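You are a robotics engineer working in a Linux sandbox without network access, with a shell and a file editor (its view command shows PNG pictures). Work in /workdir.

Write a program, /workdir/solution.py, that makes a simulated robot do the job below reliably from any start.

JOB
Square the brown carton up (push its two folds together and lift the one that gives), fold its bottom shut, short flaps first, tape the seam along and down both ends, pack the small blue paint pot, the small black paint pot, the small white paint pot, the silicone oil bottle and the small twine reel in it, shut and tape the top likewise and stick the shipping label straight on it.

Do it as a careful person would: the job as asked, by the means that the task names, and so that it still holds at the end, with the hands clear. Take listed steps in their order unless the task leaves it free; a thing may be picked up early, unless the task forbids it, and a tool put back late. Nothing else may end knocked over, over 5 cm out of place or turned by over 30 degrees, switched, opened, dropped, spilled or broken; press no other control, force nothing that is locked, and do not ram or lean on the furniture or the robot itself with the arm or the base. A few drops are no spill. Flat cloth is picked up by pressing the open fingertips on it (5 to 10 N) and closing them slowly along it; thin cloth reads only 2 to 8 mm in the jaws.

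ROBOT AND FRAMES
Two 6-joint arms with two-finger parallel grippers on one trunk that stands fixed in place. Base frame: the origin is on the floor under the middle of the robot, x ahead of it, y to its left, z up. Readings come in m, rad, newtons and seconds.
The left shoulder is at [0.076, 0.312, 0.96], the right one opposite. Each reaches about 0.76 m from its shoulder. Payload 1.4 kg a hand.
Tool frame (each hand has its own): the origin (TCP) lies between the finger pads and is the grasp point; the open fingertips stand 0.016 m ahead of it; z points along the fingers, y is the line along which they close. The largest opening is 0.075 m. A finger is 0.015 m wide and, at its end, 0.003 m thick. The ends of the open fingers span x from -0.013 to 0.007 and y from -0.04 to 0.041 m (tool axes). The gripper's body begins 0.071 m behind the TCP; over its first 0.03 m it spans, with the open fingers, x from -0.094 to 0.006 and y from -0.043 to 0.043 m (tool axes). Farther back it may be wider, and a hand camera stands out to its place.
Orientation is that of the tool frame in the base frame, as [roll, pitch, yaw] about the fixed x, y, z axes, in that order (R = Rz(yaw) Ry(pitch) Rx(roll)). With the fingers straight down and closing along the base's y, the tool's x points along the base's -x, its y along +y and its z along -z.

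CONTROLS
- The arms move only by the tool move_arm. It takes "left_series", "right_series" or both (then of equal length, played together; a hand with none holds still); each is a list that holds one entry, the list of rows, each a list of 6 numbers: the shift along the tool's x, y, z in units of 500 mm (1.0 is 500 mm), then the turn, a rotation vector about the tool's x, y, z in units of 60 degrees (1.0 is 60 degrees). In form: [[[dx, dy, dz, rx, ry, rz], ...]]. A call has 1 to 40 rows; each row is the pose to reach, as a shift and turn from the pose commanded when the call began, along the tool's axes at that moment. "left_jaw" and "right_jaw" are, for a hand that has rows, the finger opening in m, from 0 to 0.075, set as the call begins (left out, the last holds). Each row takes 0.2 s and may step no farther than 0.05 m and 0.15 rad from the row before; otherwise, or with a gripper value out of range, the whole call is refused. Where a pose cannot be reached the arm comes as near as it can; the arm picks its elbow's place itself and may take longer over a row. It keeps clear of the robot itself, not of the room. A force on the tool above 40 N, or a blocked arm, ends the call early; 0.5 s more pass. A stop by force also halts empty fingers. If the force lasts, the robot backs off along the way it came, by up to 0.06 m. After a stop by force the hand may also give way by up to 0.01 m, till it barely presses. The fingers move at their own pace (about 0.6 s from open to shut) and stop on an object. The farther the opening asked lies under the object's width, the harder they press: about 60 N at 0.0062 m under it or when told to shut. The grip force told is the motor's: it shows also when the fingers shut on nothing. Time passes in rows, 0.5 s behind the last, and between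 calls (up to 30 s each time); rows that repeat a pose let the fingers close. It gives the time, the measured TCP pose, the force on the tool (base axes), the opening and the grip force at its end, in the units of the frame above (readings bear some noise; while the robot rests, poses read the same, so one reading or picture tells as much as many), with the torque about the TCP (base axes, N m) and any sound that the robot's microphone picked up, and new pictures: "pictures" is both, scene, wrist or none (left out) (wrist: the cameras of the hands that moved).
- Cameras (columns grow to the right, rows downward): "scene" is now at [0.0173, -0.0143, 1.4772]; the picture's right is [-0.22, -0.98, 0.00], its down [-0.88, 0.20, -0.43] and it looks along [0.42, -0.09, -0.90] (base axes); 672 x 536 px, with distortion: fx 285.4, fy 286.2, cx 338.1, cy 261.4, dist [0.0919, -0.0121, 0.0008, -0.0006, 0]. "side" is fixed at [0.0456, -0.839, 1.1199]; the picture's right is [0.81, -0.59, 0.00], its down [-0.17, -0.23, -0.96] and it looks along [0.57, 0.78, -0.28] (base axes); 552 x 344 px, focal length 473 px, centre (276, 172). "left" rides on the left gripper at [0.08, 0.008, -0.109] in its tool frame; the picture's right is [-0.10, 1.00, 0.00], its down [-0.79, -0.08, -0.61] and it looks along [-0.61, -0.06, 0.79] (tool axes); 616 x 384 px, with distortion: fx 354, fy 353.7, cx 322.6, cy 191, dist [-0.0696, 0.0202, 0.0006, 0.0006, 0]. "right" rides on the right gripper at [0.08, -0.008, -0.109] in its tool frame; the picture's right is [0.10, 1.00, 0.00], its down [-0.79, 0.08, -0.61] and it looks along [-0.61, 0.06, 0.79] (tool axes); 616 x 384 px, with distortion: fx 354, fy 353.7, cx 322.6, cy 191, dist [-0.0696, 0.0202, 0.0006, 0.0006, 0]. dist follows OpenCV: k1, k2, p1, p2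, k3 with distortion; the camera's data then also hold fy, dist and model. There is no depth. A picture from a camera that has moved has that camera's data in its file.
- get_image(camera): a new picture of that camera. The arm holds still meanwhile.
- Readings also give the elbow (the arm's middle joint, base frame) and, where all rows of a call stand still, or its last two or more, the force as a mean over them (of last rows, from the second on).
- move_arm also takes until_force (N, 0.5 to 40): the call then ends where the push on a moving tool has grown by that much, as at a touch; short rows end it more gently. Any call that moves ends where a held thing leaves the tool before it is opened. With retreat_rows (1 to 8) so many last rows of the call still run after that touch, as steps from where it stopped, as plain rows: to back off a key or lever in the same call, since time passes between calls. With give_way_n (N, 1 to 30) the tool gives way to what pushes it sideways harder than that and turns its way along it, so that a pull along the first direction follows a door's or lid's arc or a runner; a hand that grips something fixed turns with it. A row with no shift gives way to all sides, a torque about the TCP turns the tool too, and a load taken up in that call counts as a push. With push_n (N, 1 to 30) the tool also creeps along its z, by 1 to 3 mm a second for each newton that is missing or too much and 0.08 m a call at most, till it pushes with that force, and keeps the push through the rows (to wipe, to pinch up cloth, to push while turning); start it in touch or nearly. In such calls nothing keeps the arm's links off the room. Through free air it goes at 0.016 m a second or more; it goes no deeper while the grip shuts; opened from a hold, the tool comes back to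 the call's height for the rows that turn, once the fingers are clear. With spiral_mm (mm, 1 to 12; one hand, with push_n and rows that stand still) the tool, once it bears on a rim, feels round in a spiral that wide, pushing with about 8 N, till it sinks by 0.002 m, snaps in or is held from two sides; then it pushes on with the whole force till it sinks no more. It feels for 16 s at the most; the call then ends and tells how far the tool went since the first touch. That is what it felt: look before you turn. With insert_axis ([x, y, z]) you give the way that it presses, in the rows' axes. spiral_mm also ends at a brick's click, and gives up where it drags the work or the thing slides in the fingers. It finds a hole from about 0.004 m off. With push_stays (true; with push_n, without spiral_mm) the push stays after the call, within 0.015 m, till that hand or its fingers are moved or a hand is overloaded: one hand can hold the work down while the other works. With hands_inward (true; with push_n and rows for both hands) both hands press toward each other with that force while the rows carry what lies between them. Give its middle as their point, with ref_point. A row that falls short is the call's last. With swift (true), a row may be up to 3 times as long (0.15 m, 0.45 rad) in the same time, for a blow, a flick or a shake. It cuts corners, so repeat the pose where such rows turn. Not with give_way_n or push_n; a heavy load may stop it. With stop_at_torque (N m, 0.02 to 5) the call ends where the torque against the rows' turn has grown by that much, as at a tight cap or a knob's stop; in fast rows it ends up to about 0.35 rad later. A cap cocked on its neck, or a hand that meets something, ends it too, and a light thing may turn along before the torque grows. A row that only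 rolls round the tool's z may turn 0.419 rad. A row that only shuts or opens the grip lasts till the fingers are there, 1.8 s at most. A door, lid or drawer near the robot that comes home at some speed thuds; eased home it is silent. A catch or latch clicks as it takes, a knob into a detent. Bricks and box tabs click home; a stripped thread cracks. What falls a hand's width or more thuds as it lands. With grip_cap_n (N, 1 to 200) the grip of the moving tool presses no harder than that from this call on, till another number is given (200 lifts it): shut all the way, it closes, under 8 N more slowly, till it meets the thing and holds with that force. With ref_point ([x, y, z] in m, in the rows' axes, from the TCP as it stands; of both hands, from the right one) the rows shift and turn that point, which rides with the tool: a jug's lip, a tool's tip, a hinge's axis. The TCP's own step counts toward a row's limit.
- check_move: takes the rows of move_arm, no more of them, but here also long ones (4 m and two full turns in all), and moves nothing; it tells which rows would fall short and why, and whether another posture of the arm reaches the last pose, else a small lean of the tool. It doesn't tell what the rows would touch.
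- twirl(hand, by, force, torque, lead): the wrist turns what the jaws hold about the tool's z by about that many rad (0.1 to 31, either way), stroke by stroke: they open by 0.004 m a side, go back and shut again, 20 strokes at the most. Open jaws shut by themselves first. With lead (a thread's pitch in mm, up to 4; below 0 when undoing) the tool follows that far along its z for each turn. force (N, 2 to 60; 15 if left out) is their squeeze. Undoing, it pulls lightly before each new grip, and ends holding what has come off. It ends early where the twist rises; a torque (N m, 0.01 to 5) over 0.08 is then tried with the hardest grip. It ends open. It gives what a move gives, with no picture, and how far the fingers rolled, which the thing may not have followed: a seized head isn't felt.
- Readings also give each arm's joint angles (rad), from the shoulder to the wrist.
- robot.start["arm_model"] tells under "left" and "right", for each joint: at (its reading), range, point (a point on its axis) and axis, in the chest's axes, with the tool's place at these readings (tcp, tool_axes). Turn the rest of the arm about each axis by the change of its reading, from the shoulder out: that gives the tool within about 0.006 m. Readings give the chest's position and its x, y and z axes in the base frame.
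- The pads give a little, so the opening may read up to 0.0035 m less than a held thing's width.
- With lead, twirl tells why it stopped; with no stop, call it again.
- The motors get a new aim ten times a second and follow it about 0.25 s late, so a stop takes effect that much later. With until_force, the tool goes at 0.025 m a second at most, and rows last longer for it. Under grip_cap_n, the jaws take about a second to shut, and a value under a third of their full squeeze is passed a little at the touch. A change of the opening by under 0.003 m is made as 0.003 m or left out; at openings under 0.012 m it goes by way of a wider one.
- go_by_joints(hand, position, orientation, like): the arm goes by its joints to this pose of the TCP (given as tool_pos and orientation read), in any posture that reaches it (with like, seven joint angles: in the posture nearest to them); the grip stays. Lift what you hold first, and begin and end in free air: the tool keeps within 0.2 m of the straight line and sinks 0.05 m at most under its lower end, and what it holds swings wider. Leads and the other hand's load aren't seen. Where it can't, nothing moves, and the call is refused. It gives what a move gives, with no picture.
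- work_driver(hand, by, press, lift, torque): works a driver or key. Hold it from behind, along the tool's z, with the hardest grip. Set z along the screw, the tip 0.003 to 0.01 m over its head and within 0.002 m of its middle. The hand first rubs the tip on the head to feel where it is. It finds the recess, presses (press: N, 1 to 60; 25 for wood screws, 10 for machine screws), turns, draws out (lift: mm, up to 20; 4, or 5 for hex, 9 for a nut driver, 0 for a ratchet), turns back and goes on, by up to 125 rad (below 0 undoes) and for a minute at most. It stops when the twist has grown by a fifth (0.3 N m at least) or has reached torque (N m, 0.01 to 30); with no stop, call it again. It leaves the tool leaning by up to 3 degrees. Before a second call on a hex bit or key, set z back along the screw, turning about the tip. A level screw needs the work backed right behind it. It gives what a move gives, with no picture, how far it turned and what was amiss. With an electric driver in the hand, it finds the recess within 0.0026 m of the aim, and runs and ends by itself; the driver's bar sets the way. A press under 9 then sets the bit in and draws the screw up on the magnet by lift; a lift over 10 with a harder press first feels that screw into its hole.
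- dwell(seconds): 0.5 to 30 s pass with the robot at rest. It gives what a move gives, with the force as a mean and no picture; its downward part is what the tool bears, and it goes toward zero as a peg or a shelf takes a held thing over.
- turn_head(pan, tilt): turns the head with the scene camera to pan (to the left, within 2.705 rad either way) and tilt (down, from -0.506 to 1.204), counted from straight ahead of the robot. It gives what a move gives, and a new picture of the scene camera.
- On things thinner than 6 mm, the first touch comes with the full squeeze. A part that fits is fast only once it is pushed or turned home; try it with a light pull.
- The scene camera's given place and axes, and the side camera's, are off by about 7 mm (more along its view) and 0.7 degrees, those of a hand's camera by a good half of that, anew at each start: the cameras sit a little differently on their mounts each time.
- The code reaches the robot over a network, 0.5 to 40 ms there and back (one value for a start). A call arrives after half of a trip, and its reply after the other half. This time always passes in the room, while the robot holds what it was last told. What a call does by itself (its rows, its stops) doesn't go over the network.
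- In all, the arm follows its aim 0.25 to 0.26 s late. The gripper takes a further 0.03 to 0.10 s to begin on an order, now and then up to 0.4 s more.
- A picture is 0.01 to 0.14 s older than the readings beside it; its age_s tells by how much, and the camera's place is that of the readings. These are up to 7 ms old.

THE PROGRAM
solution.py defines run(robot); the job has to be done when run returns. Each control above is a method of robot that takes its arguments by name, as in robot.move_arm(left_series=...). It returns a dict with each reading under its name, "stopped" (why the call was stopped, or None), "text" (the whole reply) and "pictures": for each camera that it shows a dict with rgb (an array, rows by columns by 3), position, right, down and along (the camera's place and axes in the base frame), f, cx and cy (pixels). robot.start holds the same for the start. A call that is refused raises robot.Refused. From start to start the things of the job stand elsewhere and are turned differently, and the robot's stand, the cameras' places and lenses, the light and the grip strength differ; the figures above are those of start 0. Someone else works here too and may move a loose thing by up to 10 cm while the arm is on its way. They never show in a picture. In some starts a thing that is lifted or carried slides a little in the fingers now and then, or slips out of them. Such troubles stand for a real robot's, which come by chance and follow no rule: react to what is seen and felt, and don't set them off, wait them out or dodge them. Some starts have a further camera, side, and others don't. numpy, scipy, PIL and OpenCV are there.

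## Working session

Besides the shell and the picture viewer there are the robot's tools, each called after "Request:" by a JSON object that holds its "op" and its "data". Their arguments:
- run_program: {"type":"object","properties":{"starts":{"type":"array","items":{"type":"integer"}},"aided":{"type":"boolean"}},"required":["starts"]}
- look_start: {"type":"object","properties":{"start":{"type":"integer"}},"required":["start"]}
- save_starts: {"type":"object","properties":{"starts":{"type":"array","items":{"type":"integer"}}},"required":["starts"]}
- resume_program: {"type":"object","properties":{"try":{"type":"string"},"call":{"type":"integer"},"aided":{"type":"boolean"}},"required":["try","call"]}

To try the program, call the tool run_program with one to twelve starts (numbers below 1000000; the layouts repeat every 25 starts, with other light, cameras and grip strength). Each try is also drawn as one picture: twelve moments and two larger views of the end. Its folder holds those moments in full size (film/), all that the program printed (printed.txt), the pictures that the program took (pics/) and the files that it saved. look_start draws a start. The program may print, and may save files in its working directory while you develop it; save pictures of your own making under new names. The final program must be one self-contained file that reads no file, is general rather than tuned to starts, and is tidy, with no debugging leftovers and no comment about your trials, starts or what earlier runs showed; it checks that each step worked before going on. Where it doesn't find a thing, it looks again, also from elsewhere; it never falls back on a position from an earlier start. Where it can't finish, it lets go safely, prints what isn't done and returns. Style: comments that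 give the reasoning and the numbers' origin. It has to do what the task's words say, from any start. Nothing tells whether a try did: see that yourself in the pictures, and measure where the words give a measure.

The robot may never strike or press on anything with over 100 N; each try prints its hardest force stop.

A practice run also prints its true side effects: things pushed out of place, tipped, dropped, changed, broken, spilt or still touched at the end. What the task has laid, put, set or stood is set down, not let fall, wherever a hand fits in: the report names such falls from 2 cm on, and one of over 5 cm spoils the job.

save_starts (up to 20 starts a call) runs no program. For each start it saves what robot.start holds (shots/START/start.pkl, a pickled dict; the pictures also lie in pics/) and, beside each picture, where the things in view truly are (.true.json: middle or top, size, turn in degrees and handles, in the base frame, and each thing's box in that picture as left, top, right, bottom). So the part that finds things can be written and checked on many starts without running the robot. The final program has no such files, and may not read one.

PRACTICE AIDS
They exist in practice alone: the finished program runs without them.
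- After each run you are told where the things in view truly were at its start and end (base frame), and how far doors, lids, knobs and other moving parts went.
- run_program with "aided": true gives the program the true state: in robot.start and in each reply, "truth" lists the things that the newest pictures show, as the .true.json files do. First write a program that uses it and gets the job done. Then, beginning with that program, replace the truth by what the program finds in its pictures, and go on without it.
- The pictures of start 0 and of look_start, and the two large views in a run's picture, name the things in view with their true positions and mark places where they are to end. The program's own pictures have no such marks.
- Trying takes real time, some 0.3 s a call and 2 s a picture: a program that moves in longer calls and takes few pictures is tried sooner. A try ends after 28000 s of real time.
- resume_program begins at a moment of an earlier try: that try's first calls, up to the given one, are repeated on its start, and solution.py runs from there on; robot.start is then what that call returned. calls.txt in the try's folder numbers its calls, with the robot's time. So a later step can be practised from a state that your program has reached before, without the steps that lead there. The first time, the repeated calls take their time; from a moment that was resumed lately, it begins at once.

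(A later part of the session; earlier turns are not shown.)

```bash
cd /workdir && sed -n 284,304p src/p5_job.py; cat src/dev.py; cat build.py edit.py o.sh d2.sh t0.py crop.py
```

```text
        return lambda angle, hand=None: pinching(way, angle, hand)

    def release_flap(self, side, pinching, rest):
        """Let a pinched flap spring back to its rest, and draw the fingers off it without a touch."""
        arm, loose = self.right, pinching(rest, 45)
        arm.go(pinching(45), step=0.012)
        arm.grip(0.03)
        arm.go(loose, jaw=0.03 + (45 - min(rest, 45)) * 0.0017, step=0.01)
        out = moved(loose, 0.05 * self.carton.flap(side, 40)[:3, 2])
        arm.go(out, moved(out, UP * 0.05), step=0.02)
        trace('left', self.carton.pose)  #dev
        self.carton.flaps[side] = rest

    def start_flap(self, side):
        """Bend a short flap in so far that it can be pressed down from above."""
        if self.carton.flaps[side] < 12:
            self.release_flap(side, self.pinch_flap(side), STARTED)
            # On its way in between the long flaps it has pulled the carton halfway square.
            self.carton.square = (self.carton.square + 90) / 2

    def crease_flap(self, side):
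import sys,os,glob,pickle,traceback,time as _time
np.set_printoptions(precision=3,suppress=True,linewidth=220)
class D: n=0; truth={}; new={}; job=None; t=0; k=0; reply={}; pic=0
_call=Rig.call
def call(self,control,**a):
    D.n+=1; r=_call(self,control,**a); D.t=r.get('time',D.t); D.reply=r
    if control in('get_image','turn_head'): D.new={t['name']:t for t in r.get('truth') or []}; D.truth.update(D.new)
    for k in r:
        if k.startswith(('left hand','right hand')): print('    SHORT',D.n,k,str(r[k])[:200])
    if r.get('heard') and not set(str(r['heard']).replace(',',' ').split())<= {'rip'} and VERBOSE: print('    heard',D.n,r['heard'])
    return r
Rig.call=call
def overlay(p,parts,out=200,zoom=1.5):
    uv=p.project(np.concatenate([a for a,_ in parts])).clip(-200,900); u,v=(uv.min(0)+uv.max(0))/2; k=out/max(np.ptp(uv,axis=0).max()*zoom,50)
    A=np.array([[k,0,out/2-k*u],[0,k,out/2-k*v]]); rgb=p.rgb[:,:,::-1].copy(); rgb[p.hidden]=rgb[p.hidden]//2+np.uint8([60,0,0]); im=cv2.warpAffine(rgb,A,(out,out),flags=cv2.INTER_CUBIC)
    for P,c in parts: cv2.polylines(im,[cv2.convexHull(((p.project(P)*k+A[:,2]).clip(-4000,4000)*16).astype(np.int32))],1,(0,255,0) if c else (255,0,255),1,16,4)
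    return im
def keep(p,parts,tag):
    D.k+=1; im=overlay(p,parts,260); cv2.putText(im,f'{D.n} {tag}',(2,12),0,0.4,(0,255,255)); cv2.imwrite(f'o{D.n:04d}_{D.k:03d}.jpg',im)
def flaps():
    return ' '.join(f"{n.split()[2][0]}{n.split()[3][0]}={v['now']:.0f}" for n,v in sorted(D.new.items(),key=lambda x:x[0].split()[::-1]) if 'now' in v and abs(v['now'])>1 and n.split()[2:]not in(['back','wall'],['right','wall']))
def check(what,seen,p,model):
    M=seen.pose; e=''; t=D.new
    try:
        if 'carton' in what:
            c=D.job.carton
            if c is None: v=t['brown carton']; e=((M[:2,3]-v['centre'][:2])*1000).round(),round(wrapped(yaw_of(M)-v['yaw']-90,180))
            else:
                P={n.split()[2]:np.array(v['pivot']) for n,v in t.items() if n.endswith('flap')}; a,b=('left','right') if 'left' in P and 'right' in P else ('front','back'); e=((M[:3,3]-(P[a]+P[b])/2)[:2]*1000).round()
        elif 'gun' in what: v=t['red tape gun']; e=((M[:3,3]-v['handles'][0])*1000).round(),round(wrapped(yaw_of(M)-v['yaw'],180))
        elif 'label' in what: v=t['shipping label']; e=((M[:3,3]-v['centre'])*1000).round(),round(wrapped(yaw_of(M)-v['yaw']-90,180))
        else: v=[x for n,x in t.items() if what in n][0]; e=((M[:2,3]-v['centre'][:2])*1000).round(),v['tilt']
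    except (KeyError,IndexError): pass
    print(f'   {D.n} {"see" if seen.clear else "SURE" if seen.sure else "UNSURE"} {what}',M[:2,3],round(yaw_of(M)),*([seen.shape.round()] if len(seen.shape) else []),f'{seen.share:.2f} {seen.score:.2f} {seen.doubt[:2].max()*1000:.1f}','e',*(e if isinstance(e,tuple) else [e]),flaps() if 'carton' in what else '')
    keep(p,model(M,*seen.shape),what)
    if not seen.clear or KEEP: p.layers={}; pickle.dump((p.__dict__,what,M,seen.shape,t),open(f'see{D.n:04d}_{D.k:03d}.pkl','wb'))
def check_held(x,share,pics,G,G0):
    v=D.truth.get('red tape gun'); print(f'   {D.n} held',(x[:3]*1000).round(),np.degrees(x[3:]).round(1),round(share,2),'roller moved',((app(G,ROLLER)-app(G0,ROLLER))*1000).round(),v and ('e',((G[:3,3]-v['handles'][0])*1000).round(),((app(G,[0.093,0.019,0])-v['centre'])*1000).round()))
    for p in pics: keep(p,gun(G),'held')
def trace(tag,C,look=True):
    if not VERBOSE: return
    j=D.job; s=''
    for a in j.rig.arms:
        if apart(a.pose,PARKED[a.name])>0.1: s+=f' {a.name[0]} {(app(inv(C)@a.pose,TIP)*1000).round()} o{a.opening*1000:.0f} F{np.round(D.reply.get(a.name+"_ft_force",ZERO))}'
    if look and VERBOSE>1:
        try: j.rig.call('get_image',camera='side')
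        except Trouble: j.rig.call('get_image',camera='scene')
        s+=' '+flaps(); v=D.new.get('brown carton')
        if v: s+=f" c{np.round(v['centre'],3)} t{v.get('tilt')}" 
    print(f'    {D.n} {tag}{s}')
def pack_(o):
    if isinstance(o,Item): return ('Item',ITEMS.index(o))
    if isinstance(o,(Rig,Eye,Arm)): return ('skip',)
    if isinstance(o,dict): return ('dict',[(pack_(k),pack_(v)) for k,v in o.items()])
    if isinstance(o,list): return ('list',[pack_(v) for v in o])
    if type(o).__name__ in('Standing','Load'): return ('obj',type(o).__name__,pack_(o.__dict__))
    return ('v',o)
def unpack_(o):
    if o[0]=='Item': return ITEMS[o[1]]
    if o[0]=='dict': return {unpack_(k):unpack_(v) for k,v in o[1] if v[0]!='skip'}
    if o[0]=='list': return [unpack_(v) for v in o[1]]
    if o[0]=='obj': x=object.__new__(globals()[o[1]]); x.__dict__.update(unpack_(o[2])); return x
    return o[1]
def parts_(j): return [j,j.left,j.right,j.eye]
def save_ck(j):
    pickle.dump(dict(t=D.t,n=D.n,i=D.i,name=D.name,tool=list(j.right.reading[:3,3])+list(j.left.reading[:3,3]),state=[pack_(o.__dict__) for o in parts_(j)]),open(f'ck{D.n:04d}.pkl','wb'))
_place=Job.place_carton
def place_carton(self,*a):
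    if getattr(D,'name',0): save_ck(self); print('   ck',D.n)
    return _place(self,*a)
Job.place_carton=place_carton
def run(robot):
    sys.stdout=open('out.txt','w',buffering=1); t=robot.start['time']; first=0; t0=_time.time()
    if t>0:
        for f in sorted(glob.glob('/workdir/runs/*/ck*.pkl'))[::-1]:
            c=pickle.load(open(f,'rb'))
            if abs(c['t']-t)<0.3 and np.allclose(c['tool'],robot.start['right_tool_pos']+robot.start['left_tool_pos'],atol=0.0005): break
        else: print('NO CHECKPOINT'); return
        robot.start=dict(robot.start,pictures=pickle.load(open('/workdir/shots/0/start.pkl','rb'))['pictures'])
    j=D.job=Job(robot)
    if t>0:
        for o,s in zip(parts_(j),c['state']): o.__dict__.update(unpack_(s))
        names=[n for n,_ in j.steps()]; first=names.index(c['name']) if c['name'] in names else c['i']; D.n=c['n']; D.t=t; print('resumed',f)
    for i,(name,step) in enumerate(j.steps()):
        if i<first: continue
        print(f'== {D.n} t{D.t:.0f} ({_time.time()-t0:.0f}s) {name}')
        D.i,D.name=i,name
        if i: save_ck(j)
        if name==STOP: break
        try: j.attempt(step) if RETRY else step()
        except Trouble as e: print('FAILED',D.n,e,[f'{f.name}:{f.lineno}' for f in traceback.extract_tb(e.__traceback__)][1:]); break
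        except Exception: print(traceback.format_exc()); break
    else: print(f'== {D.n} t{D.t:.0f} ({_time.time()-t0:.0f}s) DONE')
"""build.py final | build.py [VERBOSE=1] [STOP='name'] [RETRY=1] [KEEP=1]"""
import sys,glob,re
text='\n'.join(re.sub(r'^from p\d\w+ import \*  #dev\n','',open(f).read()) for f in sorted(glob.glob('/workdir/src/p[0-9]*.py')))
if sys.argv[1:]==['final']: text=''.join(l for l in text.splitlines(True) if not l.rstrip().endswith('#dev'))
else: text+='\nVERBOSE=0; STOP=None; RETRY=0; KEEP=0\n'+'\n'.join(sys.argv[1:])+'\n'+open('/workdir/src/dev.py').read()
open('/workdir/solution.py','w').write(text); compile(text,'solution.py','exec'); print(len(text.splitlines()),'lines')
"""helpers for editing the sources"""
import re,glob
def files(): return sorted(glob.glob('/workdir/src/*.py'))
def sub(old,new,count=1):
    hits=[f for f in files() if old in open(f).read()]
    assert len(hits)==1,(len(hits),old[:70])
    s=open(hits[0]).read(); assert count==0 or s.count(old)==count,(s.count(old),old[:70]); open(hits[0],'w').write(s.replace(old,new))
def put(name,text,cls=None,after=None):
    """replace def name (or insert after def `after`); empty text deletes"""
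    hits=[]
    for f in files():
        if f.endswith('dev.py'): continue
        s=open(f).read(); a=s.find(f'class {cls}') if cls else 0
        if a<0: continue
        ind='    ' if (text.startswith(' ') or cls or not text) else ''
        m=re.compile(rf'^(?:{ind}@\w+\n)?{ind}def {after or name}\(',re.M).search(s,a)
        if m:
            e=re.compile(rf'\n\n+(?= {{0,{len(ind)}}}[^ \n])|\n*\Z').search(s,m.end()); hits.append((f,s,m.start(),e))
    assert len(hits)==1,(name,len(hits))
    f,s,a,e=hits[0]; text=text.strip('\n'); gap='\n\n' if text.startswith(' ') else '\n\n\n'
    if after: s=s[:e.start()]+gap+text+s[e.start():]
    elif text: s=s[:a]+text+s[e.start():]
    else: s=s[:a]+s[e.end():]
    open(f,'w').write(s)
#!/bin/bash
# o.sh [tail lines] : out.txt of all the runs of the last batch
cd /workdir; B=$(ls -d runs/* | tail -1 | sed 's/_.*//'); for R in ${B}_*; do echo "# $R"; cat $R/out.txt | sed 's/  */ /g; s/\. / /g; s/\.\]/]/g; s/\[ /[/g; s/ \]/]/g' | cut -c1-${W:-200} | tail -${1:-30}; grep -A6 Traceback $R/printed.txt | tail -5; done; true
#!/bin/bash
# dry runs split over two processes
A=(); B=(); i=0; for s in "$@"; do if (( i++ % 2 )); then B+=($s); else A+=($s); fi; done
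cd /workdir; export OMP_NUM_THREADS=1; python dry.py ${A[@]} > /tmp/a.txt 2>&1 & python dry.py ${B[@]} > /tmp/b.txt 2>&1; wait; cat /tmp/a.txt /tmp/b.txt | sed "s/np.float64//g; s/array//g; s/'//g"
import sys,pickle,numpy as np,glob
S={'__name__':'sol'}; exec(compile(open('/workdir/solution.py').read(),'solution.py','exec'),S); globals().update({k:v for k,v in S.items() if k[0]!='_'}); unpack_=S['unpack_']
class Fake:
    class Refused(Exception): pass
    start=pickle.load(open('/workdir/shots/0/start.pkl','rb'))
def load(f):
    j=Job(Fake); c=pickle.load(open(glob.glob('/workdir/runs/'+f)[0],'rb'))
    for o,s in zip(parts_(j),c['state']): o.__dict__.update(unpack_(s))
    D.job=j; return j
import cv2,glob,sys,numpy as np
# crop.py n x0 y0 x1 y1 scale [cols] [cam]
R=sorted(glob.glob('runs/*'))[-1]; n,x0,y0,x1,y1=map(int,sys.argv[1:6]); s=float(sys.argv[6]); cols=int(sys.argv[7]) if len(sys.argv)>7 else n
F=sorted(glob.glob(R+'/pics/*%s.png'%(sys.argv[8] if len(sys.argv)>8 else 'side')),key=lambda s:int(s.split('/')[-1].split('_')[0]))[-n:]
I=[cv2.resize(cv2.imread(f)[y0:y1,x0:x1],None,fx=s,fy=s,interpolation=cv2.INTER_CUBIC) for f in F]
while len(I)%cols: I.append(I[0]*0)
cv2.imwrite('v/m.png',np.vstack([np.hstack(I[i:i+cols]) for i in range(0,len(I),cols)]))
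print(open(R+'/calls.txt').read().split('\n')[-2][:30])
```

```bash
cd /workdir && cat src/p1_arm.py
```

```text
"""Square up a flat carton, shut and tape its bottom, pack it, shut and tape its top and label it.

The file has four parts: geometry, the arms, the cameras, and the job.
Lengths are in m and forces in N; joint angles are in rad, all other angles in degrees.
"""
import itertools
import re

import cv2
import numpy as np
from scipy.ndimage import map_coordinates
from scipy.optimize import least_squares
from scipy.sparse.csgraph import dijkstra
from scipy.spatial.distance import cdist
from scipy.spatial.transform import Rotation


class Trouble(Exception):
    """A step did not come off."""


# ---------------------------------------------------------------------------------------------
# Geometry
# ---------------------------------------------------------------------------------------------

ZERO = np.zeros(3)
UP = np.array([0.0, 0.0, 1.0])
CORNERS = np.array(list(itertools.product((-1.0, 1.0), repeat=3)))
TABLE = 0.74  # height of the bench


def unit(v):
    return np.asarray(v, float) / np.linalg.norm(v)


def turn(axis, degrees):
    c, s = np.cos(np.radians(degrees)), np.sin(np.radians(degrees))
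    i, j = (axis + 1) % 3, (axis + 2) % 3
    R = np.eye(3)
    R[i, i], R[i, j], R[j, i], R[j, j] = c, -s, s, c
    return R


def Rx(degrees):
    return turn(0, degrees)


def Ry(degrees):
    return turn(1, degrees)


def Rz(degrees):
    return turn(2, degrees)


def axes(z, x):
    """The rotation with this z axis whose x axis comes nearest to x."""
    z = unit(z)
    y = unit(np.cross(z, x))
    return np.c_[np.cross(y, z), y, z]


def frame(origin=ZERO, R=None):
    M = np.eye(4)
    M[:3, 3] = origin
    if R is not None:
        M[:3, :3] = R
    return M


def on_table(x, y, yaw=0.0):
    return frame([x, y, TABLE], Rz(yaw))


def inv(M):
    return frame(-M[:3, :3].T @ M[:3, 3], M[:3, :3].T)


def app(M, points):
    """Points given in the frame M, in the frame that M is given in."""
    return np.asarray(points, float) @ M[:3, :3].T + M[:3, 3]


def moved(M, shift):
    return frame(M[:3, 3] + shift, M[:3, :3])


def twist(x):
    """The frame of a shift and a rotation vector."""
    return frame(x[:3], Rotation.from_rotvec(x[3:]).as_matrix())


def turn_between(A, B):
    return Rotation.from_matrix(A[:3, :3].T @ B[:3, :3]).as_rotvec()


def apart(A, B):
    return np.linalg.norm(A[:3, 3] - B[:3, 3])


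def blend(A, B, u):
    R = A[:3, :3] @ Rotation.from_rotvec(turn_between(A, B) * u).as_matrix()
    return frame(A[:3, 3] * (1 - u) + B[:3, 3] * u, R)


def yaw_of(M):
    return np.degrees(np.arctan2(M[1, 0], M[0, 0]))


def wrapped(degrees, period=360):
    return (degrees + period / 2) % period - period / 2


class Box:
    """A cuboid round the origin of a frame."""

    def __init__(self, M, size):
        self.frame, self.half = M, np.asarray(size, float) / 2

    def corners(self):
        return app(self.frame, CORNERS * self.half)

    def distance(self, points):
        beyond = np.abs(app(inv(self.frame), points)) - self.half
        return np.linalg.norm(beyond.clip(0), axis=-1) + beyond.max(-1).clip(None, 0)


def block(foot, x, y, height):
    """A box that stands on the origin of a frame."""
    return Box(foot @ frame(UP * height / 2), [x, y, height])


def distance(points, boxes):
    return np.min([np.ones(points.shape[:-1])] + [box.distance(points) for box in boxes], axis=0)


# ---------------------------------------------------------------------------------------------
# The arms
# ---------------------------------------------------------------------------------------------

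# Links and ranges as robot.start["arm_model"] gives them, without the joint that stays locked.
SHOULDER = np.array([0.06, 0.3, 0.96])
SHOULDER_OUT, UPPER_ARM, FOREARM, FOREARM_BEND, WRIST = 0.02, 0.264, 0.25224, 0.2402, 0.074
TOOL = np.array([0.044, 0.0, 0.166])
# The elbow's range begins 0.2 rad past the stretched arm, where the arm would lose its reach.
LOW = np.array([-2.583, -1.536, FOREARM_BEND + 0.2, -1.536, 0.035, -2.059])
HIGH = np.array([3.019, 2.059, 3.054, 1.536, 3.107, 2.059])

# Each joint is a servo spring (N m/rad) with dry friction (N m). Its gear bends too (rad/N m),
# which the motor's reading does not show.
SERVO = np.array([80.0, 80.0, 80.0, 10.0, 10.0, 10.0])
FRICTION = np.array([0.27, 0.9, 0.65, 0.07, 0.055, 0.065])
GEAR = np.array([0.001, 0.001, 0.001, 0.015, 0.015, 0.015])
GIVE = 1 / SERVO + GEAR
HAND_WEIGHT, HAND_MIDDLE = 10.0, np.array([-0.038, 0.0, -0.115])

# Places on the hand, in tool axes: the middle of the fingertips, and their camera-side corner.
TIP = np.array([-0.003, 0.0, 0.016])
HEEL = np.array([0.006, 0.0, 0.016])
# A finger is a wedge: z along it, how far its back reaches along -x, and its thickness.
FINGER = np.array([(0.016, -0.012, 0.003), (0.008, -0.017, 0.005), (0.0, -0.022, 0.007),
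                   (-0.01, -0.03, 0.01), (-0.02, -0.038, 0.012), (-0.03, -0.048, 0.015),
                   (-0.04, -0.058, 0.018), (-0.05, -0.075, 0.023), (-0.058, -0.097, 0.028),
                   (-0.071, -0.097, 0.028)])
HAND_BODY = np.array(
    [(x, y, z) for x in (-0.088, -0.057, -0.025, 0.006) for y in (-0.043, 0, 0.043)
     for z in (-0.073, -0.087)]
    + [(-0.044 + 0.03 * np.cos(a), 0.03 * np.sin(a), z) for a in np.arange(8) * np.pi / 4
       for z in (-0.105, -0.125, -0.145)]
    + [(-0.095, y, -0.108) for y in (-0.015, 0.015)])
HAND_CAMERA = np.array(
    [(x, 0, -0.112) for x in (0.01, 0.035, 0.06)]
    + [(0.086 + x, y, -0.117 + z) for x, z in ((0.017, 0), (-0.017, 0), (0, 0.017), (0, -0.017))
       for y in (-0.02, 0.02)])
# Balls (x, y, z, radius) that hold the hand, and the radii of those along the links.
HAND_BALLS = np.array([(-0.005, 0, -0.01, 0.03), (-0.04, 0, -0.07, 0.06), (-0.044, 0, -0.12, 0.045),
                       (0.03, 0, -0.112, 0.025), (0.086, 0, -0.117, 0.03)])
LINK_RADII = np.array([0.036, 0.036, 0.045, 0.035, 0.05, 0.05, 0.05, 0.05, 0.055, 0.055])
TRUNK = [Box(frame([0, 0, 0.5]), [0.316, 0.75, 0.73]), Box(frame([0, 0, 0.945]), [0.18, 0.82, 0.15]),
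         Box(frame([0, 0, 1.25]), [0.14, 0.16, 0.6])]
BENCH = Box(frame([0.72, 0, TABLE - 0.1]), [1.0, 2.0, 0.2])
# About how far the hand moves for one rad of each joint.
LEVERS = np.array([0.45, 0.4, 0.35, 0.25, 0.2, 0.12])


def aim(heading, tilt, roll=0.0):
    """Fingers that lean by tilt from straight down toward a heading; roll 0: camera underneath."""
    return Rz(heading) @ Ry(-tilt) @ np.diag([-1.0, 1.0, -1.0]) @ Rz(roll)


def touching(point, R, part=TIP):
    """The tool pose that puts this part of the hand on the point."""
    return frame(point - R @ part, R)


def finger_points(opening, side):
    return np.array([(x, side * (opening / 2 + y), z) for z, back, thick in FINGER
                     for x in np.linspace(back, HEEL[0], 2 + int(-back / 0.025))
                     for y in (0, thick)])


def hand_points(opening):
    return np.r_[finger_points(opening, 1), finger_points(opening, -1), HAND_BODY, HAND_CAMERA]


class Load:
    """What a hand carries: balls that hold it, its weight and its middle, in tool axes."""

    def __init__(self, balls=(), weight=0.0, middle=ZERO):
        self.balls, self.weight, self.middle = np.reshape(balls, (-1, 4)), weight, middle


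class Posture:
    """An arm's links for rows of joint angles; side is 1 for the right arm and -1 for the left."""

    def __init__(self, side, angles):
        q = np.atleast_2d(angles)
        out = np.c_[np.cos(q[:, 0]), side * np.sin(q[:, 0]), np.zeros(len(q))]
        across = np.c_[-out[:, 1], out[:, 0], out[:, 2]]

        def link(drop):
            return np.sin(drop)[:, None] * out + np.cos(drop)[:, None] * UP

        base = np.tile(SHOULDER * [1, -side, 1], (len(q), 1))
        shoulder = base + SHOULDER_OUT * out
        elbow = shoulder + UPPER_ARM * link(q[:, 1])
        wrist = elbow + FOREARM * link(q[:, 1] + q[:, 2] - FOREARM_BEND)
        drop = q[:, 1:4].sum(1)
        ahead, under = link(drop), link(drop + np.pi / 2)
        palm = wrist + WRIST * ahead
        hand = Rotation.from_euler('XZ', side * np.c_[q[:, 4] - np.pi / 2, q[:, 5]]).as_matrix()
        self.tools = np.tile(np.eye(4), (len(q), 1, 1))
        self.tools[:, :3, :3] = R = np.stack([under, across, ahead], 2) @ hand
        self.tools[:, :3, 3] = palm + R @ TOOL
        self.pivots = np.stack([base, shoulder, elbow, wrist, palm, palm], 1)
        self.axes = np.stack([side * UP + 0 * out, across, across, across, side * under,
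                              side * R[:, :, 2]], 1)
        self.links = np.stack(
            [palm, palm - 0.05 * under, wrist, wrist - 0.04 * under + 0.03 * ahead]
            + [elbow + (wrist - elbow) * u for u in (0, 0.25, 0.5, 0.75)]
            + [shoulder + (elbow - shoulder) * u for u in (0.33, 0.66)], 1)

    def carry(self, points):
        """Points in tool axes, in the base frame."""
        return np.atleast_2d(points) @ self.tools[:, :3, :3].transpose(0, 2, 1) + self.tools[:, None, :3, 3]

    def levers(self, part):
        """How that part of the hand moves with each joint; times a force: the joints' torques."""
        return np.cross(self.axes, self.carry(part) - self.pivots)

    def sag(self):
        return GEAR * -HAND_WEIGHT * self.levers(HAND_MIDDLE)[..., 2]


def angles_for(side, tools):
    """Joint angles for tool poses; the elbow comes out stretched where they lie too far."""
    tools = np.reshape(tools, (-1, 4, 4))
    R = tools[:, :3, :3]
    palm = tools[:, :3, 3] - R @ TOOL - SHOULDER * [1, -side, 1]
    swing = np.arctan2(palm[:, 1], palm[:, 0])
    out = np.c_[np.cos(swing), np.sin(swing), 0 * swing]
    across = np.cross(UP, out)
    drop = np.arctan2((R[:, :, 2] * out).sum(1), R[:, 2, 2]) % (2 * np.pi)
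    ahead = np.sin(drop)[:, None] * out + np.cos(drop)[:, None] * UP
    wrist = palm - SHOULDER_OUT * out - WRIST * ahead
    bend = ((wrist ** 2).sum(1) - UPPER_ARM ** 2 - FOREARM ** 2) / (2 * UPPER_ARM * FOREARM)
    bend = np.arccos(bend.clip(-1, 1))
    upper = (np.arctan2((wrist * out).sum(1), wrist[:, 2])
             - np.arctan2(FOREARM * np.sin(bend), UPPER_ARM + FOREARM * np.cos(bend)))
    hand = np.stack([np.cross(across, ahead), across, ahead], 1) @ R
    return np.c_[side * swing, upper, bend + FOREARM_BEND, drop - upper - bend - FOREARM_BEND,
                 np.pi / 2 + side * np.arctan2(-hand[:, 1, 2], hand[:, 2, 2]),
                 side * np.arctan2(-hand[:, 0, 1], hand[:, 0, 0])]


def spare(angles):
    """How far the joints stay from the ends of their ranges."""
    return np.minimum(angles - LOW, HIGH - angles).min(-1)


def find_route(start, goal, room, margin):
    """Way points in joint space along which room(angles) keeps the margin, or None.

    Near an end that has less room the margin is asked to grow only slowly. Detours come from a
    random roadmap whose edges are checked when a shortest path first uses them.
    """
    ends = np.array([start, goal])
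    at_ends = np.minimum(room(ends), margin) - 0.002
    dice = np.random.default_rng(0)

    def free(Q):
        return room(Q) >= np.minimum(margin, (at_ends + 0.15 * cdist(Q * LEVERS, ends * LEVERS)).min(1))

    def open_between(a, b):
        return free(np.linspace(a, b, 2 + int(np.linalg.norm((a - b) * LEVERS) / 0.012))).all()

    if open_between(start, goal):
        return [goal]
    for spread in (0.08, 0.14, 0.2):
        Q = start + dice.uniform(-0.2, 1.2, (300, 1)).clip(0, 1) * (goal - start)
        Q += dice.normal(size=Q.shape) * dice.uniform(0.2, 1, (300, 1)) * spread / LEVERS.clip(0.3)
        Q = Q.clip(LOW + 0.08, HIGH - 0.08)
        Q = np.r_[ends, Q[free(Q)][:120]]
        lengths, checked = cdist(Q * LEVERS, Q * LEVERS) ** 1.3, set()
        for _ in range(400):
            cost, onward = dijkstra(lengths, indices=1, return_predecessors=True)
            if np.isinf(cost[0]):
                break
            way = [0]
            while way[-1] != 1:
                way.append(onward[way[-1]])
            for i, j in zip(way, way[1:]):
                if (i, j) not in checked and not open_between(Q[i], Q[j]):
                    lengths[i, j] = lengths[j, i] = 0
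                    break
                checked.add((i, j))
            else:
                return list(Q[way[1:]])
    return None


class Arm:
    """One arm. Poses given to it and read from it are true ones, angles are the motors'."""

    def __init__(self, rig, name):
        self.rig, self.name, self.side = rig, name, 1 if name == 'right' else -1
        self.zero = np.zeros(6)  # true minus read joint angles, from the calibration
        self.load = Load()
        self.read(rig.robot.start)
        self.sent = self.reading

    def read(self, reply):
        R = Rotation.from_euler('xyz', reply[self.name + '_orientation']).as_matrix()
        self.reading = frame(reply[self.name + '_tool_pos'], R)
        self.opening, self.squeeze = reply[self.name + '_opening'], reply[self.name + '_finger_force']

    @property
    def other(self):
        return self.rig.left if self.side > 0 else self.rig.right

    @property
    def ordered(self):
        return angles_for(self.side, self.sent)[0]

    @property
    def angles(self):
        """The motors' angles, less what the servos' pull bends the gears."""
        read = angles_for(self.side, self.reading)[0]
        return read - GEAR * SERVO * (self.ordered - read)

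    @property
    def pose(self):
        return self.posture(self.angles).tools[0]

    def posture(self, angles):
        return Posture(self.side, angles + self.zero + Posture(self.side, angles + self.zero).sag())

    def solve(self, poses):
        true = angles_for(self.side, poses)
        return true - self.zero - Posture(self.side, true).sag()

    def heading(self, point):
        """The direction from the shoulder to a point."""
        return np.degrees(np.arctan2(point[1] + self.side * SHOULDER[1], point[0] - SHOULDER[0]))

    def give(self, angles, push=ZERO, part=TIP):
        """How far the joints give under the load and when the part pushes with that force."""
        at = Posture(self.side, angles)
        return GIVE * (at.levers(part)[0] @ push + at.levers(self.load.middle)[0, :, 2] * self.load.weight)

    def target(self, pose, push=ZERO, part=TIP, lag=0.0):
        """The angles to order for a pose. Out of range the part keeps its place and the hand leans."""
        q = self.solve(pose)[0]
        ahead = lag + self.give(q.clip(LOW, HIGH), push, part)
        low, high = LOW + 0.03 - ahead.clip(None, 0), HIGH - 0.03 - ahead.clip(0)
        if ((q < low) | (q > high)).any():
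            def miss(angles):
                tool = self.posture(angles).tools[0]
                return np.r_[app(tool, part) - app(pose, part), 0.02 * turn_between(pose, tool)]

            best = least_squares(miss, q.clip(low + 0.01, high - 0.01), bounds=(low, high), gtol=1e-9)
            if np.linalg.norm(best.fun) > 0.015:
                raise Trouble(f'the {self.name} hand cannot reach {pose[:3, 3].round(2)}')
            q = best.x
        return q + ahead

    def lag(self, cap, push=ZERO, part=TIP):
        """How far the joints trail the order, scaled down to what a force of cap newtons would do."""
        q = self.angles
        lag = self.ordered - q - self.give(q, push, part)
        force = np.linalg.lstsq(Posture(self.side, q).levers(TIP)[0] * GIVE[:, None], lag, rcond=None)[0]
        return lag * min(1.0, cap / (np.linalg.norm(force) + 1e-6))

    def balls(self, loaded=True):
        """Balls that hold the arm as it stands, and its load."""
        at = self.posture(self.angles)
        hand = np.r_[HAND_BALLS, self.load.balls] if loaded else HAND_BALLS
        return np.c_[np.r_[at.carry(hand[:, :3])[0], at.links[0]], np.r_[hand[:, 3], LINK_RADII]]

    def room(self, angles, boxes, opening=0.0, balls=None, behind=0.02):
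        """For each row of angles the least distance from the boxes, the balls and the trunk.

        Only the parts of the fingers count whose z lies under behind.
        """
        at, hand = Posture(self.side, angles + self.zero), hand_points(opening)
        hand = np.r_[np.c_[hand, np.zeros(len(hand))][hand[:, 2] < behind], self.load.balls]
        points = np.concatenate([at.carry(hand[:, :3]), at.links], 1)
        gaps = distance(points, boxes)
        if balls is not None:
            between = cdist(points.reshape(-1, 3), balls[:, :3]) - balls[:, 3]
            gaps = np.minimum(gaps, between.min(1).reshape(gaps.shape))
        # The last five balls lie on the upper arm and the elbow, which belong next to the trunk.
        gaps[:, :-5] = np.minimum(gaps[:, :-5], distance(points[:, :-5], TRUNK))
        return (gaps - np.r_[hand[:, 3], LINK_RADII]).min(1)

    def choose(self, options, poses_of, boxes=(), opening=0.0, behind=0.02, cost=lambda option: 0.0):
        """The option whose poses the arm takes best, and its merit less the option's cost.

        The merit is 0 with 0.12 rad to spare in the joints and 15 mm of room, and falls below that.
        """
        options = list(options)
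        q = self.solve([poses_of(option) for option in options])
        joints = spare(q).reshape(len(options), -1).min(1)
        room = self.room(q.clip(LOW, HIGH), boxes, opening, behind=behind).reshape(len(options), -1).min(1)
        merits = 1.5 * (joints - 0.12).clip(None, 0) + 12 * (room - 0.015).clip(None, 0)
        merits -= [cost(option) for option in options]
        self.chosen = joints[merits.argmax()], room[merits.argmax()]  #dev
        return options[merits.argmax()], merits.max()

    def go(self, *poses, push=ZERO, part=TIP, **options):
        """Move along straight lines through the poses."""
        last, way = self.pose, []
        for pose in poses:
            pieces = 1 + int(apart(last, pose) / 0.04)
            way += [self.target(blend(last, pose, (i + 1) / pieces), push, part) for i in range(pieces)]
            last = pose
        self.rig.play({self: way}, **options)

    def lead(self, poses, cap=8.0, push=ZERO, part=TIP, jaw=None, step=0.02):
        """Bring the hand to each pose in turn, ordering it ahead by what it trails (up to cap N)."""
        for pose in poses:
            self.rig.play({self: [self.target(pose, push, part, self.lag(cap, push, part))]}, step, jaw)

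    def travel(self, pose, boxes, jaw=None, margin=0.02):
        """Move to a pose through free air, round the boxes and the other arm."""
        if not self.load.weight and self.squeeze > 5 and self.opening > 0.001:
            self.grip(0.06)  # they have caught something by mistake
        for _ in range(4):
            if self.room(self.angles[None], boxes, self.opening)[0] < 0:
                self.go(moved(self.pose, UP * 0.03))
        opening, balls = max(self.opening, jaw or 0.0), self.other.balls()
        goal = self.target(pose)
        way = find_route(self.angles.clip(LOW, HIGH), goal - self.give(goal),
                         lambda Q: self.room(Q, [BENCH, *boxes], opening, balls), margin)
        if way is None:
            raise Trouble(f'the {self.name} arm finds no way to {pose[:3, 3].round(2)}')
        self.rig.play({self: [q + self.give(q) for q in way]}, 0.045, jaw)

    def grip(self, jaw, force=None):
        """Set the fingers and wait for them; a force caps this and all later grips."""
        cap = {} if force is None else {'grip_cap_n': force}
        self.rig.play({self: [self.ordered] * 4}, jaw=jaw, **cap)
        return self.opening


class Rig:
    """The robot: its two arms, and the calls that move them."""

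    def __init__(self, robot):
        self.robot = robot
        self.left, self.right = Arm(self, 'left'), Arm(self, 'right')
        self.arms = self.left, self.right
        self.heard = ''

    def call(self, control, **arguments):
        try:
            reply = getattr(self.robot, control)(**arguments)
        except self.robot.Refused as why:
            raise Trouble(f'{control} was refused: {why}') from why
        if 'left_tool_pos' in reply:
            for arm in self.arms:
                arm.read(reply)
        self.heard += str(reply.get('heard') or '')
        return reply

    def play(self, ways, step=0.03, jaw=None, **options):
        """Move arms through equally many way points (angles), in rows of at most step metres."""
        rows = {arm: [arm.ordered] for arm in ways}
        for points in zip(*ways.values()):
            goals = {arm: q.clip(LOW + 0.005, HIGH - 0.005) for arm, q in zip(ways, points)}
            count = 1
            for arm, goal in goals.items():
                tools = Posture(arm.side, np.linspace(rows[arm][-1], goal, 11)).tools
                for A, B in zip(tools, tools[1:]):
                    # A row may turn 0.15 rad; short rows turn less in proportion.
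                    turned = np.linalg.norm(turn_between(A, B)) / min(0.135, 6 * step)
                    count = max(count, int(np.ceil(10 * max(apart(A, B) / step, turned))))
            for arm, goal in goals.items():
                rows[arm] += list(np.linspace(rows[arm][-1], goal, count + 1)[1:])
        for first in range(1, len(rows[arm]), 40):
            stopped = self.send({arm: Q[first:first + 40] for arm, Q in rows.items()}, jaw, options)
            if not stopped:
                continue
            # Fingers that only brush past a flap count as having held it and lost it.
            row = re.search(r'row (\d+).*left the tool', stopped)
            if not row or any(arm.load.weight for arm in ways):
                raise Trouble(f'a move was {stopped}')
            self.play({arm: Q[first + int(row[1]) - 1:] or Q[-1:] for arm, Q in rows.items()}, step, jaw, **options)
            return

    def send(self, rows, jaw, options):
        """One call of move_arm. Returns why it was stopped, or None."""
        arguments, tools = dict(options), {arm: Posture(arm.side, Q).tools for arm, Q in rows.items()}
        for arm in rows:
            arguments[arm.name + '_series'] = [[
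                np.r_[app(inv(arm.sent), M[:3, 3]) / 0.5, turn_between(arm.sent, M) / (np.pi / 3)].tolist()
                for M in tools[arm]]]
            if jaw is not None:
                arguments[arm.name + '_jaw'] = float(jaw)
        reply = self.call('move_arm', **arguments)
        for arm in rows:
            # After a stop or a row that fell short, the next rows count from where the hand is.
            short = reply['stopped'] or any(key.startswith(arm.name + ' hand') for key in reply)
            arm.sent = arm.reading if short else tools[arm][-1]
        if reply['stopped'] and 'left the tool' not in reply['stopped']: print('    STOP', reply['stopped'][:90])  #dev
        return reply['stopped']

    def lead(self, pairs, cap=6.0, step=0.02):
        """Arm.lead for both hands at once, through pairs of poses (left, right)."""
        for pair in pairs:
            self.play({arm: [arm.target(pose, lag=arm.lag(cap))] for arm, pose in zip(self.arms, pair)}, step)
```

```bash
cd /workdir && cat src/p3_things.py
```

```text
from p2_picture import *  #dev

# ---------------------------------------------------------------------------------------------
# The things of the job, by their measured sizes
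# ---------------------------------------------------------------------------------------------

RING = np.c_[np.cos(np.arange(16) * np.pi / 8), np.sin(np.arange(16) * np.pi / 8), np.zeros(16)]


def drum(radius, low, high, middle=ZERO):
    return np.r_[RING * radius + UP * low, RING * radius + UP * high] + middle


def cuboid(xs, ys, zs):
    return np.array(list(itertools.product(xs, ys, zs)))


def rigid(parts):
    """The model of a rigid thing: its parts at a given pose."""
    return lambda M: [(app(M, points), colour) for points, colour in parts]


# The carton, between the mid-planes of its walls. Its frame has y along the seam and z toward the
# end that is up; its sides are named as the robot sees them while it stands.
HALF_WIDTH, HALF_LENGTH, WALL, FLAP, CARD = 0.0775, 0.105, 0.101, 0.078, 0.0035
NEAR, LEFT, FAR, RIGHT = range(4)
OPEN, SHUT = np.zeros(4), np.full(4, 90.0)


def carton_wall(side, square):
    """A frame in the middle of a wall, x outward; square is the angle between the walls."""
    across = Rz(square - 90) @ [HALF_WIDTH, 0, 0]
    middle = (-across, [0, HALF_LENGTH, 0], across, [0, -HALF_LENGTH, 0])[side]
    return frame(middle, Rz(180 - 90 * side + side % 2 * (square - 90)))


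def carton_plates(middle, square, upper=OPEN, lower=OPEN):
    """For each side its wall, its upper flap and its lower flap."""
    plates = []
    for side in range(4):
        wall, width = middle @ carton_wall(side, square), 2 * (HALF_LENGTH, HALF_WIDTH)[side % 2]
        plates.append(Box(wall, [CARD, width, WALL]))
        for end, angle in ((1, upper[side]), (-1, lower[side])):
            # The short flaps are hinged one card's thickness deeper, so that they lie underneath.
            crease = frame(UP * end * (WALL / 2 - CARD * (side % 2)), Ry(-end * angle))
            plates.append(Box(wall @ crease @ frame(UP * end * FLAP / 2), [CARD, width - 0.005, FLAP]))
    return plates


def lying_plates(M, square):
    """The carton on its long wall, whose middle is at M; y points along that wall to the left fold."""
    across = Rz(square - 90) @ [HALF_WIDTH, 0, 0]
    return carton_plates(M @ frame(UP * CARD / 2, Ry(-90)) @ frame(across), square)


def card(plates):
    return [(plate.corners(), 'card') for plate in plates]


def flat_carton(M):
    return card(lying_plates(M, 2))


# The tape gun lies on its side. Its frame is in the middle of the handle, x toward the head.
GUN_HEIGHT, GUN_WEIGHT, GUN_MIDDLE = 0.029, 3.7, np.array([0.115, 0.012, 0])
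ROLL, ROLLER, ROLLER_RADIUS = np.array([0.13, 0.027, 0]), np.array([0.234, -0.032, 0]), 0.012
GUN_BALLS = np.array([(-0.04, 0, 0, 0.025), (0, 0, 0, 0.025), (0.04, 0, 0, 0.025), (*ROLL, 0.058),
                      (0.17, 0, 0, 0.035), (0.225, -0.025, 0, 0.032)])
gun = rigid([(cuboid((-0.055, 0.07), (-0.009, 0.009), (-0.0145, 0.0145)), 'red'),
             (np.r_[drum(0.012, -0.026, 0.026, ROLLER), drum(0.012, -0.026, 0.026, [0.18, 0, 0])], None),
             (drum(0.053, -0.0245, 0.0245, ROLL), 'tape'), (drum(0.0355, 0.023, 0.024, ROLL), 'red')])

# The label lies on its feeder. Their frame is in the label's middle, x away from its free end.
LABEL_HEIGHT, LABEL = 0.075, cuboid((-0.057, 0.057), (-0.038, 0.038), (0, 0.0001))
FEEDER = cuboid((-0.028, 0.084), (-0.06, 0.06), (-LABEL_HEIGHT, -0.001))
label = rigid([(LABEL, 'white')])
feeder = rigid([(FEEDER, 'black'), (LABEL, 'white')])


class Item:
    """A thing to be packed. Its frame is under its foot; held is its width at the top."""

    def __init__(self, name, height, width, held, parts):
        self.name, self.height, self.width, self.held, self.model = name, height, width, held, rigid(parts)


def paint_pot(colour):
    # The paper label on the lower half may face any way.
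    return Item(f'{colour} paint pot', 0.06, 0.044, 0.037, [
        (drum(0.022, 0, 0.032), None), (drum(0.0215, 0.032, 0.038), colour), (drum(0.0187, 0.047, 0.0595), colour)])


MAT = 0.006
ITEMS = [paint_pot('blue'), paint_pot('black'), paint_pot('white'),
         Item('twine reel', 0.052, 0.044, 0.043,
              [(drum(0.0195, 0.003, 0.05), 'red'), (drum(0.022, 0.05, 0.052), 'buff')]),
         Item('oil bottle', 0.074, 0.032, 0.018,
              [(drum(0.016, 0, 0.04), None), (np.r_[drum(0.0155, 0.04, 0.05), drum(0.008, 0.05, 0.06)], 'yellow'),
               (drum(0.0092, 0.062, 0.074), 'white')])]


# ---------------------------------------------------------------------------------------------
# Looking
# ---------------------------------------------------------------------------------------------

class Sighting:
    """Where a thing was seen, its further measures, and how far to trust that."""

    def __init__(self, pictures, pose, shape, doubt, share, score):
        self.pictures, self.pose, self.shape = pictures, pose, shape
        self.doubt, self.share, self.score = doubt, share, score

    @property
    def sure(self):
        """Most of the outline is there, the colours fill it, and its place is known to 4 mm."""
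        return bool(self.share > 0.55 and self.score > 0.35 and self.doubt[:2].max() < 0.004)

    @property
    def clear(self):
        """No second look is needed. A model with free measures can be bent to fit a wrong place."""
        return self.sure and (self.share > 0.75 or not len(self.shape))


def measure(pictures, model, guess, shape=(), slack=()):
    """Fits model(pose, *shape) near a guess: the pose shifts and turns on the bench."""
    def placed(x):
        return frame(guess[:3, 3] + [x[0], x[1], 0], Rz(x[2]) @ guess[:3, :3])

    def parts(x):
        return model(placed(x), *(shape + x[3:]))

    x, doubt, share = fit(pictures, parts, [0.01, 0.01, 8, *slack], (0.016, 0.01, 0.006, 0.004))
    score = max(picture.best_shift(parts(x), ZERO[None])[1] for picture in pictures)
    return Sighting(pictures, placed(x), shape + x[3:], doubt, share, score)


def search(picture, model, middle, reach, turns=(0,), shape=(), slack=()):
    """The best sighting within reach (along x, y) of a pose, at about one of these turns from it."""
    # A thing looks much the same within 8 cm, so one drawing serves a tile of twice that.
    tiles = [np.linspace(-r, r, 2 * int(np.ceil(r / 0.08)) + 1) for r in reach]
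    shifts = np.array(list(itertools.product(*[np.arange(0, 2 * (t[1] - t[0]), 0.003) - (t[1] - t[0])
                                               for t in tiles], [0])))
    found = []
    for x, y, by in itertools.product(tiles[0][1::2], tiles[1][1::2], turns):
        seed = frame(middle[:3, 3] + [x, y, 0], Rz(by) @ middle[:3, :3])
        shift, score = picture.best_shift(model(seed, *shape), shifts)
        found.append((score, moved(seed, shift)))
    found.sort(key=lambda pair: -pair[0])
    return max((measure([picture], model, pose, shape, slack) for _, pose in found[:3]),
               key=lambda seen: seen.score + 0.5 * seen.share)


def bench_edge(picture):
    """The x at which the bench begins; its edge runs along y."""
    xs, ys = np.arange(0.14, 0.5, 0.003), np.arange(-0.72, 0.3, 0.01)
    pixels = picture.project(cuboid(xs, ys, [TABLE]))
    seen = (picture.at(picture.hidden, pixels) == 0).reshape(len(xs), -1)
    wood = picture.at(picture.layer('bench'), pixels).reshape(len(xs), -1)
    rise = (wood[4:] - wood[:-4]) * seen[4:] * seen[:-4]
    return xs[2 + np.convolve(rise.sum(1), np.ones(3), 'same').argmax()]


# Pan and tilt from which the head sees the whole bench, and two others to look again from.
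HEAD, OTHER_HEADS = (-0.35, 1.0), ((0.15, 0.95), (-0.8, 1.0))
BALL = np.r_[RING, RING[:, [2, 0, 1]], RING[:, [1, 2, 0]]]


class Eye:
    """The cameras. Its pictures come with corrected poses and with the arms marked as hidden."""

    def __init__(self, rig):
        self.rig, self.head, self.bench = rig, None, {}
        self.errors = {name: np.zeros(6) for name in ('scene', 'left', 'right')}
        self.mounts = {arm.name: inv(arm.reading) @ Picture(rig.robot.start['pictures'][arm.name]).told
                       for arm in rig.arms}

    def hand_cameras(self, arm, angles):
        return arm.posture(angles).tools @ self.mounts[arm.name] @ twist(self.errors[arm.name])

    def take(self, camera):
        picture = Picture(self.rig.call('get_image', camera=camera)['pictures'][camera])
        picture.pose = picture.told @ twist(self.errors[camera])
        for arm in self.rig.arms:
            if arm.name == camera:
                picture.pose = self.hand_cameras(arm, arm.angles)[0]
                # The hand is dark, so the dark pixels near its drawing are taken for it too.
                hand = [finger_points(arm.opening, 1), finger_points(arm.opening, -1),
                        HAND_BODY[HAND_BODY[:, 2] > -0.09]]
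                drawn = picture.draw([app(arm.pose, part) for part in hand])
                dark = (cv2.dilate(drawn, np.ones((31, 31))) > 0) & (picture.tones[..., 2] < 4.45)
                picture.hidden |= cv2.dilate(drawn | dark, np.ones((7, 7))) > 0
        for arm in self.rig.arms:
            if arm.name != camera:
                balls = arm.balls(loaded=False)
                balls = balls[app(inv(picture.pose), balls[:, :3])[:, 2] > balls[:, 3] + 0.02]
                picture.hide([ball[:3] + (ball[3] + 0.005) * BALL for ball in balls])
        picture.bench = self.bench[camera] if camera in self.bench else bench_tones([picture])
        return picture

    def scene(self, head=HEAD):
        if head != self.head:
            self.rig.call('turn_head', pan=head[0], tilt=head[1])
            self.head = head
        return self.take('scene')

    def viewpoints(self, arm, points, boxes, count=7):
        """Postures, as unlike as can be, from which the hand's camera sees most of the points."""
        # The ranges keep the hand over the bench and the joints off their stops.
        Q = np.random.default_rng(0).uniform([-1.3, -0.4, 0.6, -1.4, 0.3, -1.9],
                                             [1.5, 1.2, 2.6, 1.4, 2.8, 1.9], (200000, 6))
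        cameras = self.hand_cameras(arm, Q)
        seen = (points - cameras[:, None, :3, 3]) @ cameras[:, :3, :3]
        u, v = np.moveaxis(seen[..., :2] / seen[..., 2:].clip(0.01), 2, 0)
        # The shut fingers fill a wedge at the bottom of the picture.
        share = ((abs(u) < 0.8) & (v > -0.48) & (v < np.minimum(0.35, abs(u) - 0.1))).mean(1)
        # From 33 degrees up, the camera looks over the things that stand beside the points.
        away = np.linalg.norm(seen.mean(1), axis=1)
        good = (share > 0.8) & (away < 0.58) & (cameras[:, 2, 3] - TABLE > 0.55 * away)
        Q = Q[good][arm.room(Q[good], boxes) > 0.04]
        self.candidates = len(Q)  #dev
        if len(Q) < count:
            raise Trouble(f'the {arm.name} camera cannot be brought over the carton')
        chosen = [Q[np.linalg.norm(Q - Q.mean(0), axis=1).argmax()]]
        while len(chosen) < count:
            chosen.append(Q[cdist(Q, chosen).min(1).argmax()])
        return sorted(chosen, key=lambda q: q[0])

    def calibrate(self, flat, scenes, views):
        """Finds the joints' and cameras' errors from pictures of the flat carton, whose size is known.

        views holds (arm, angles, picture). Returns where the carton lies.
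        """
        names = list(self.errors)
        for name in names:
            own = scenes if name == 'scene' else [picture for arm, _, picture in views if arm.name == name]
            self.bench[name] = bench_tones(own, app(flat, np.r_[RING * 0.03, RING * 0.06] + [0, -HALF_WIDTH, 0]))
            for picture in own:
                picture.bench, picture.layers = self.bench[name], {}

        def cameras(x):
            self.errors = dict(zip(names, x[3:21].reshape(3, 6)))
            self.rig.left.zero, self.rig.right.zero = x[21:].reshape(2, 6)
            return ([picture.told @ twist(self.errors['scene']) for picture in scenes]
                    + [self.hand_cameras(arm, angles)[0] for arm, angles, _ in views])

        def placed(x):
            return flat @ frame([x[0], x[1], 0], Rz(x[2]))

        # The cameras' errors are as the robot's description gives them; its 2 to 6 degrees at the
        # hand are shared among the joints, most at the wrist.
        spread = np.r_[0.02, 0.02, 2, 0.007, 0.007, 0.012, [0.012] * 3, 2 * ([0.003] * 3 + [0.006] * 3),
                       2 * [0.02, 0.02, 0.02, 0.035, 0.045, 0.05]]
        x, _, share = fit(scenes + [picture for _, _, picture in views], lambda x: flat_carton(placed(x)),
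                          spread, (0.06, 0.04, 0.025, 0.015, 0.008, 0.004), cameras)
        print('  calibration', round(share, 2), (x[3:6] * 1000).round(), np.degrees(x[21:]).round(1))  #dev
        if share < 0.6:
            self.bench = {}
            cameras(0 * x)
            raise Trouble('the pictures of the flat carton do not agree')
        return placed(x)
```

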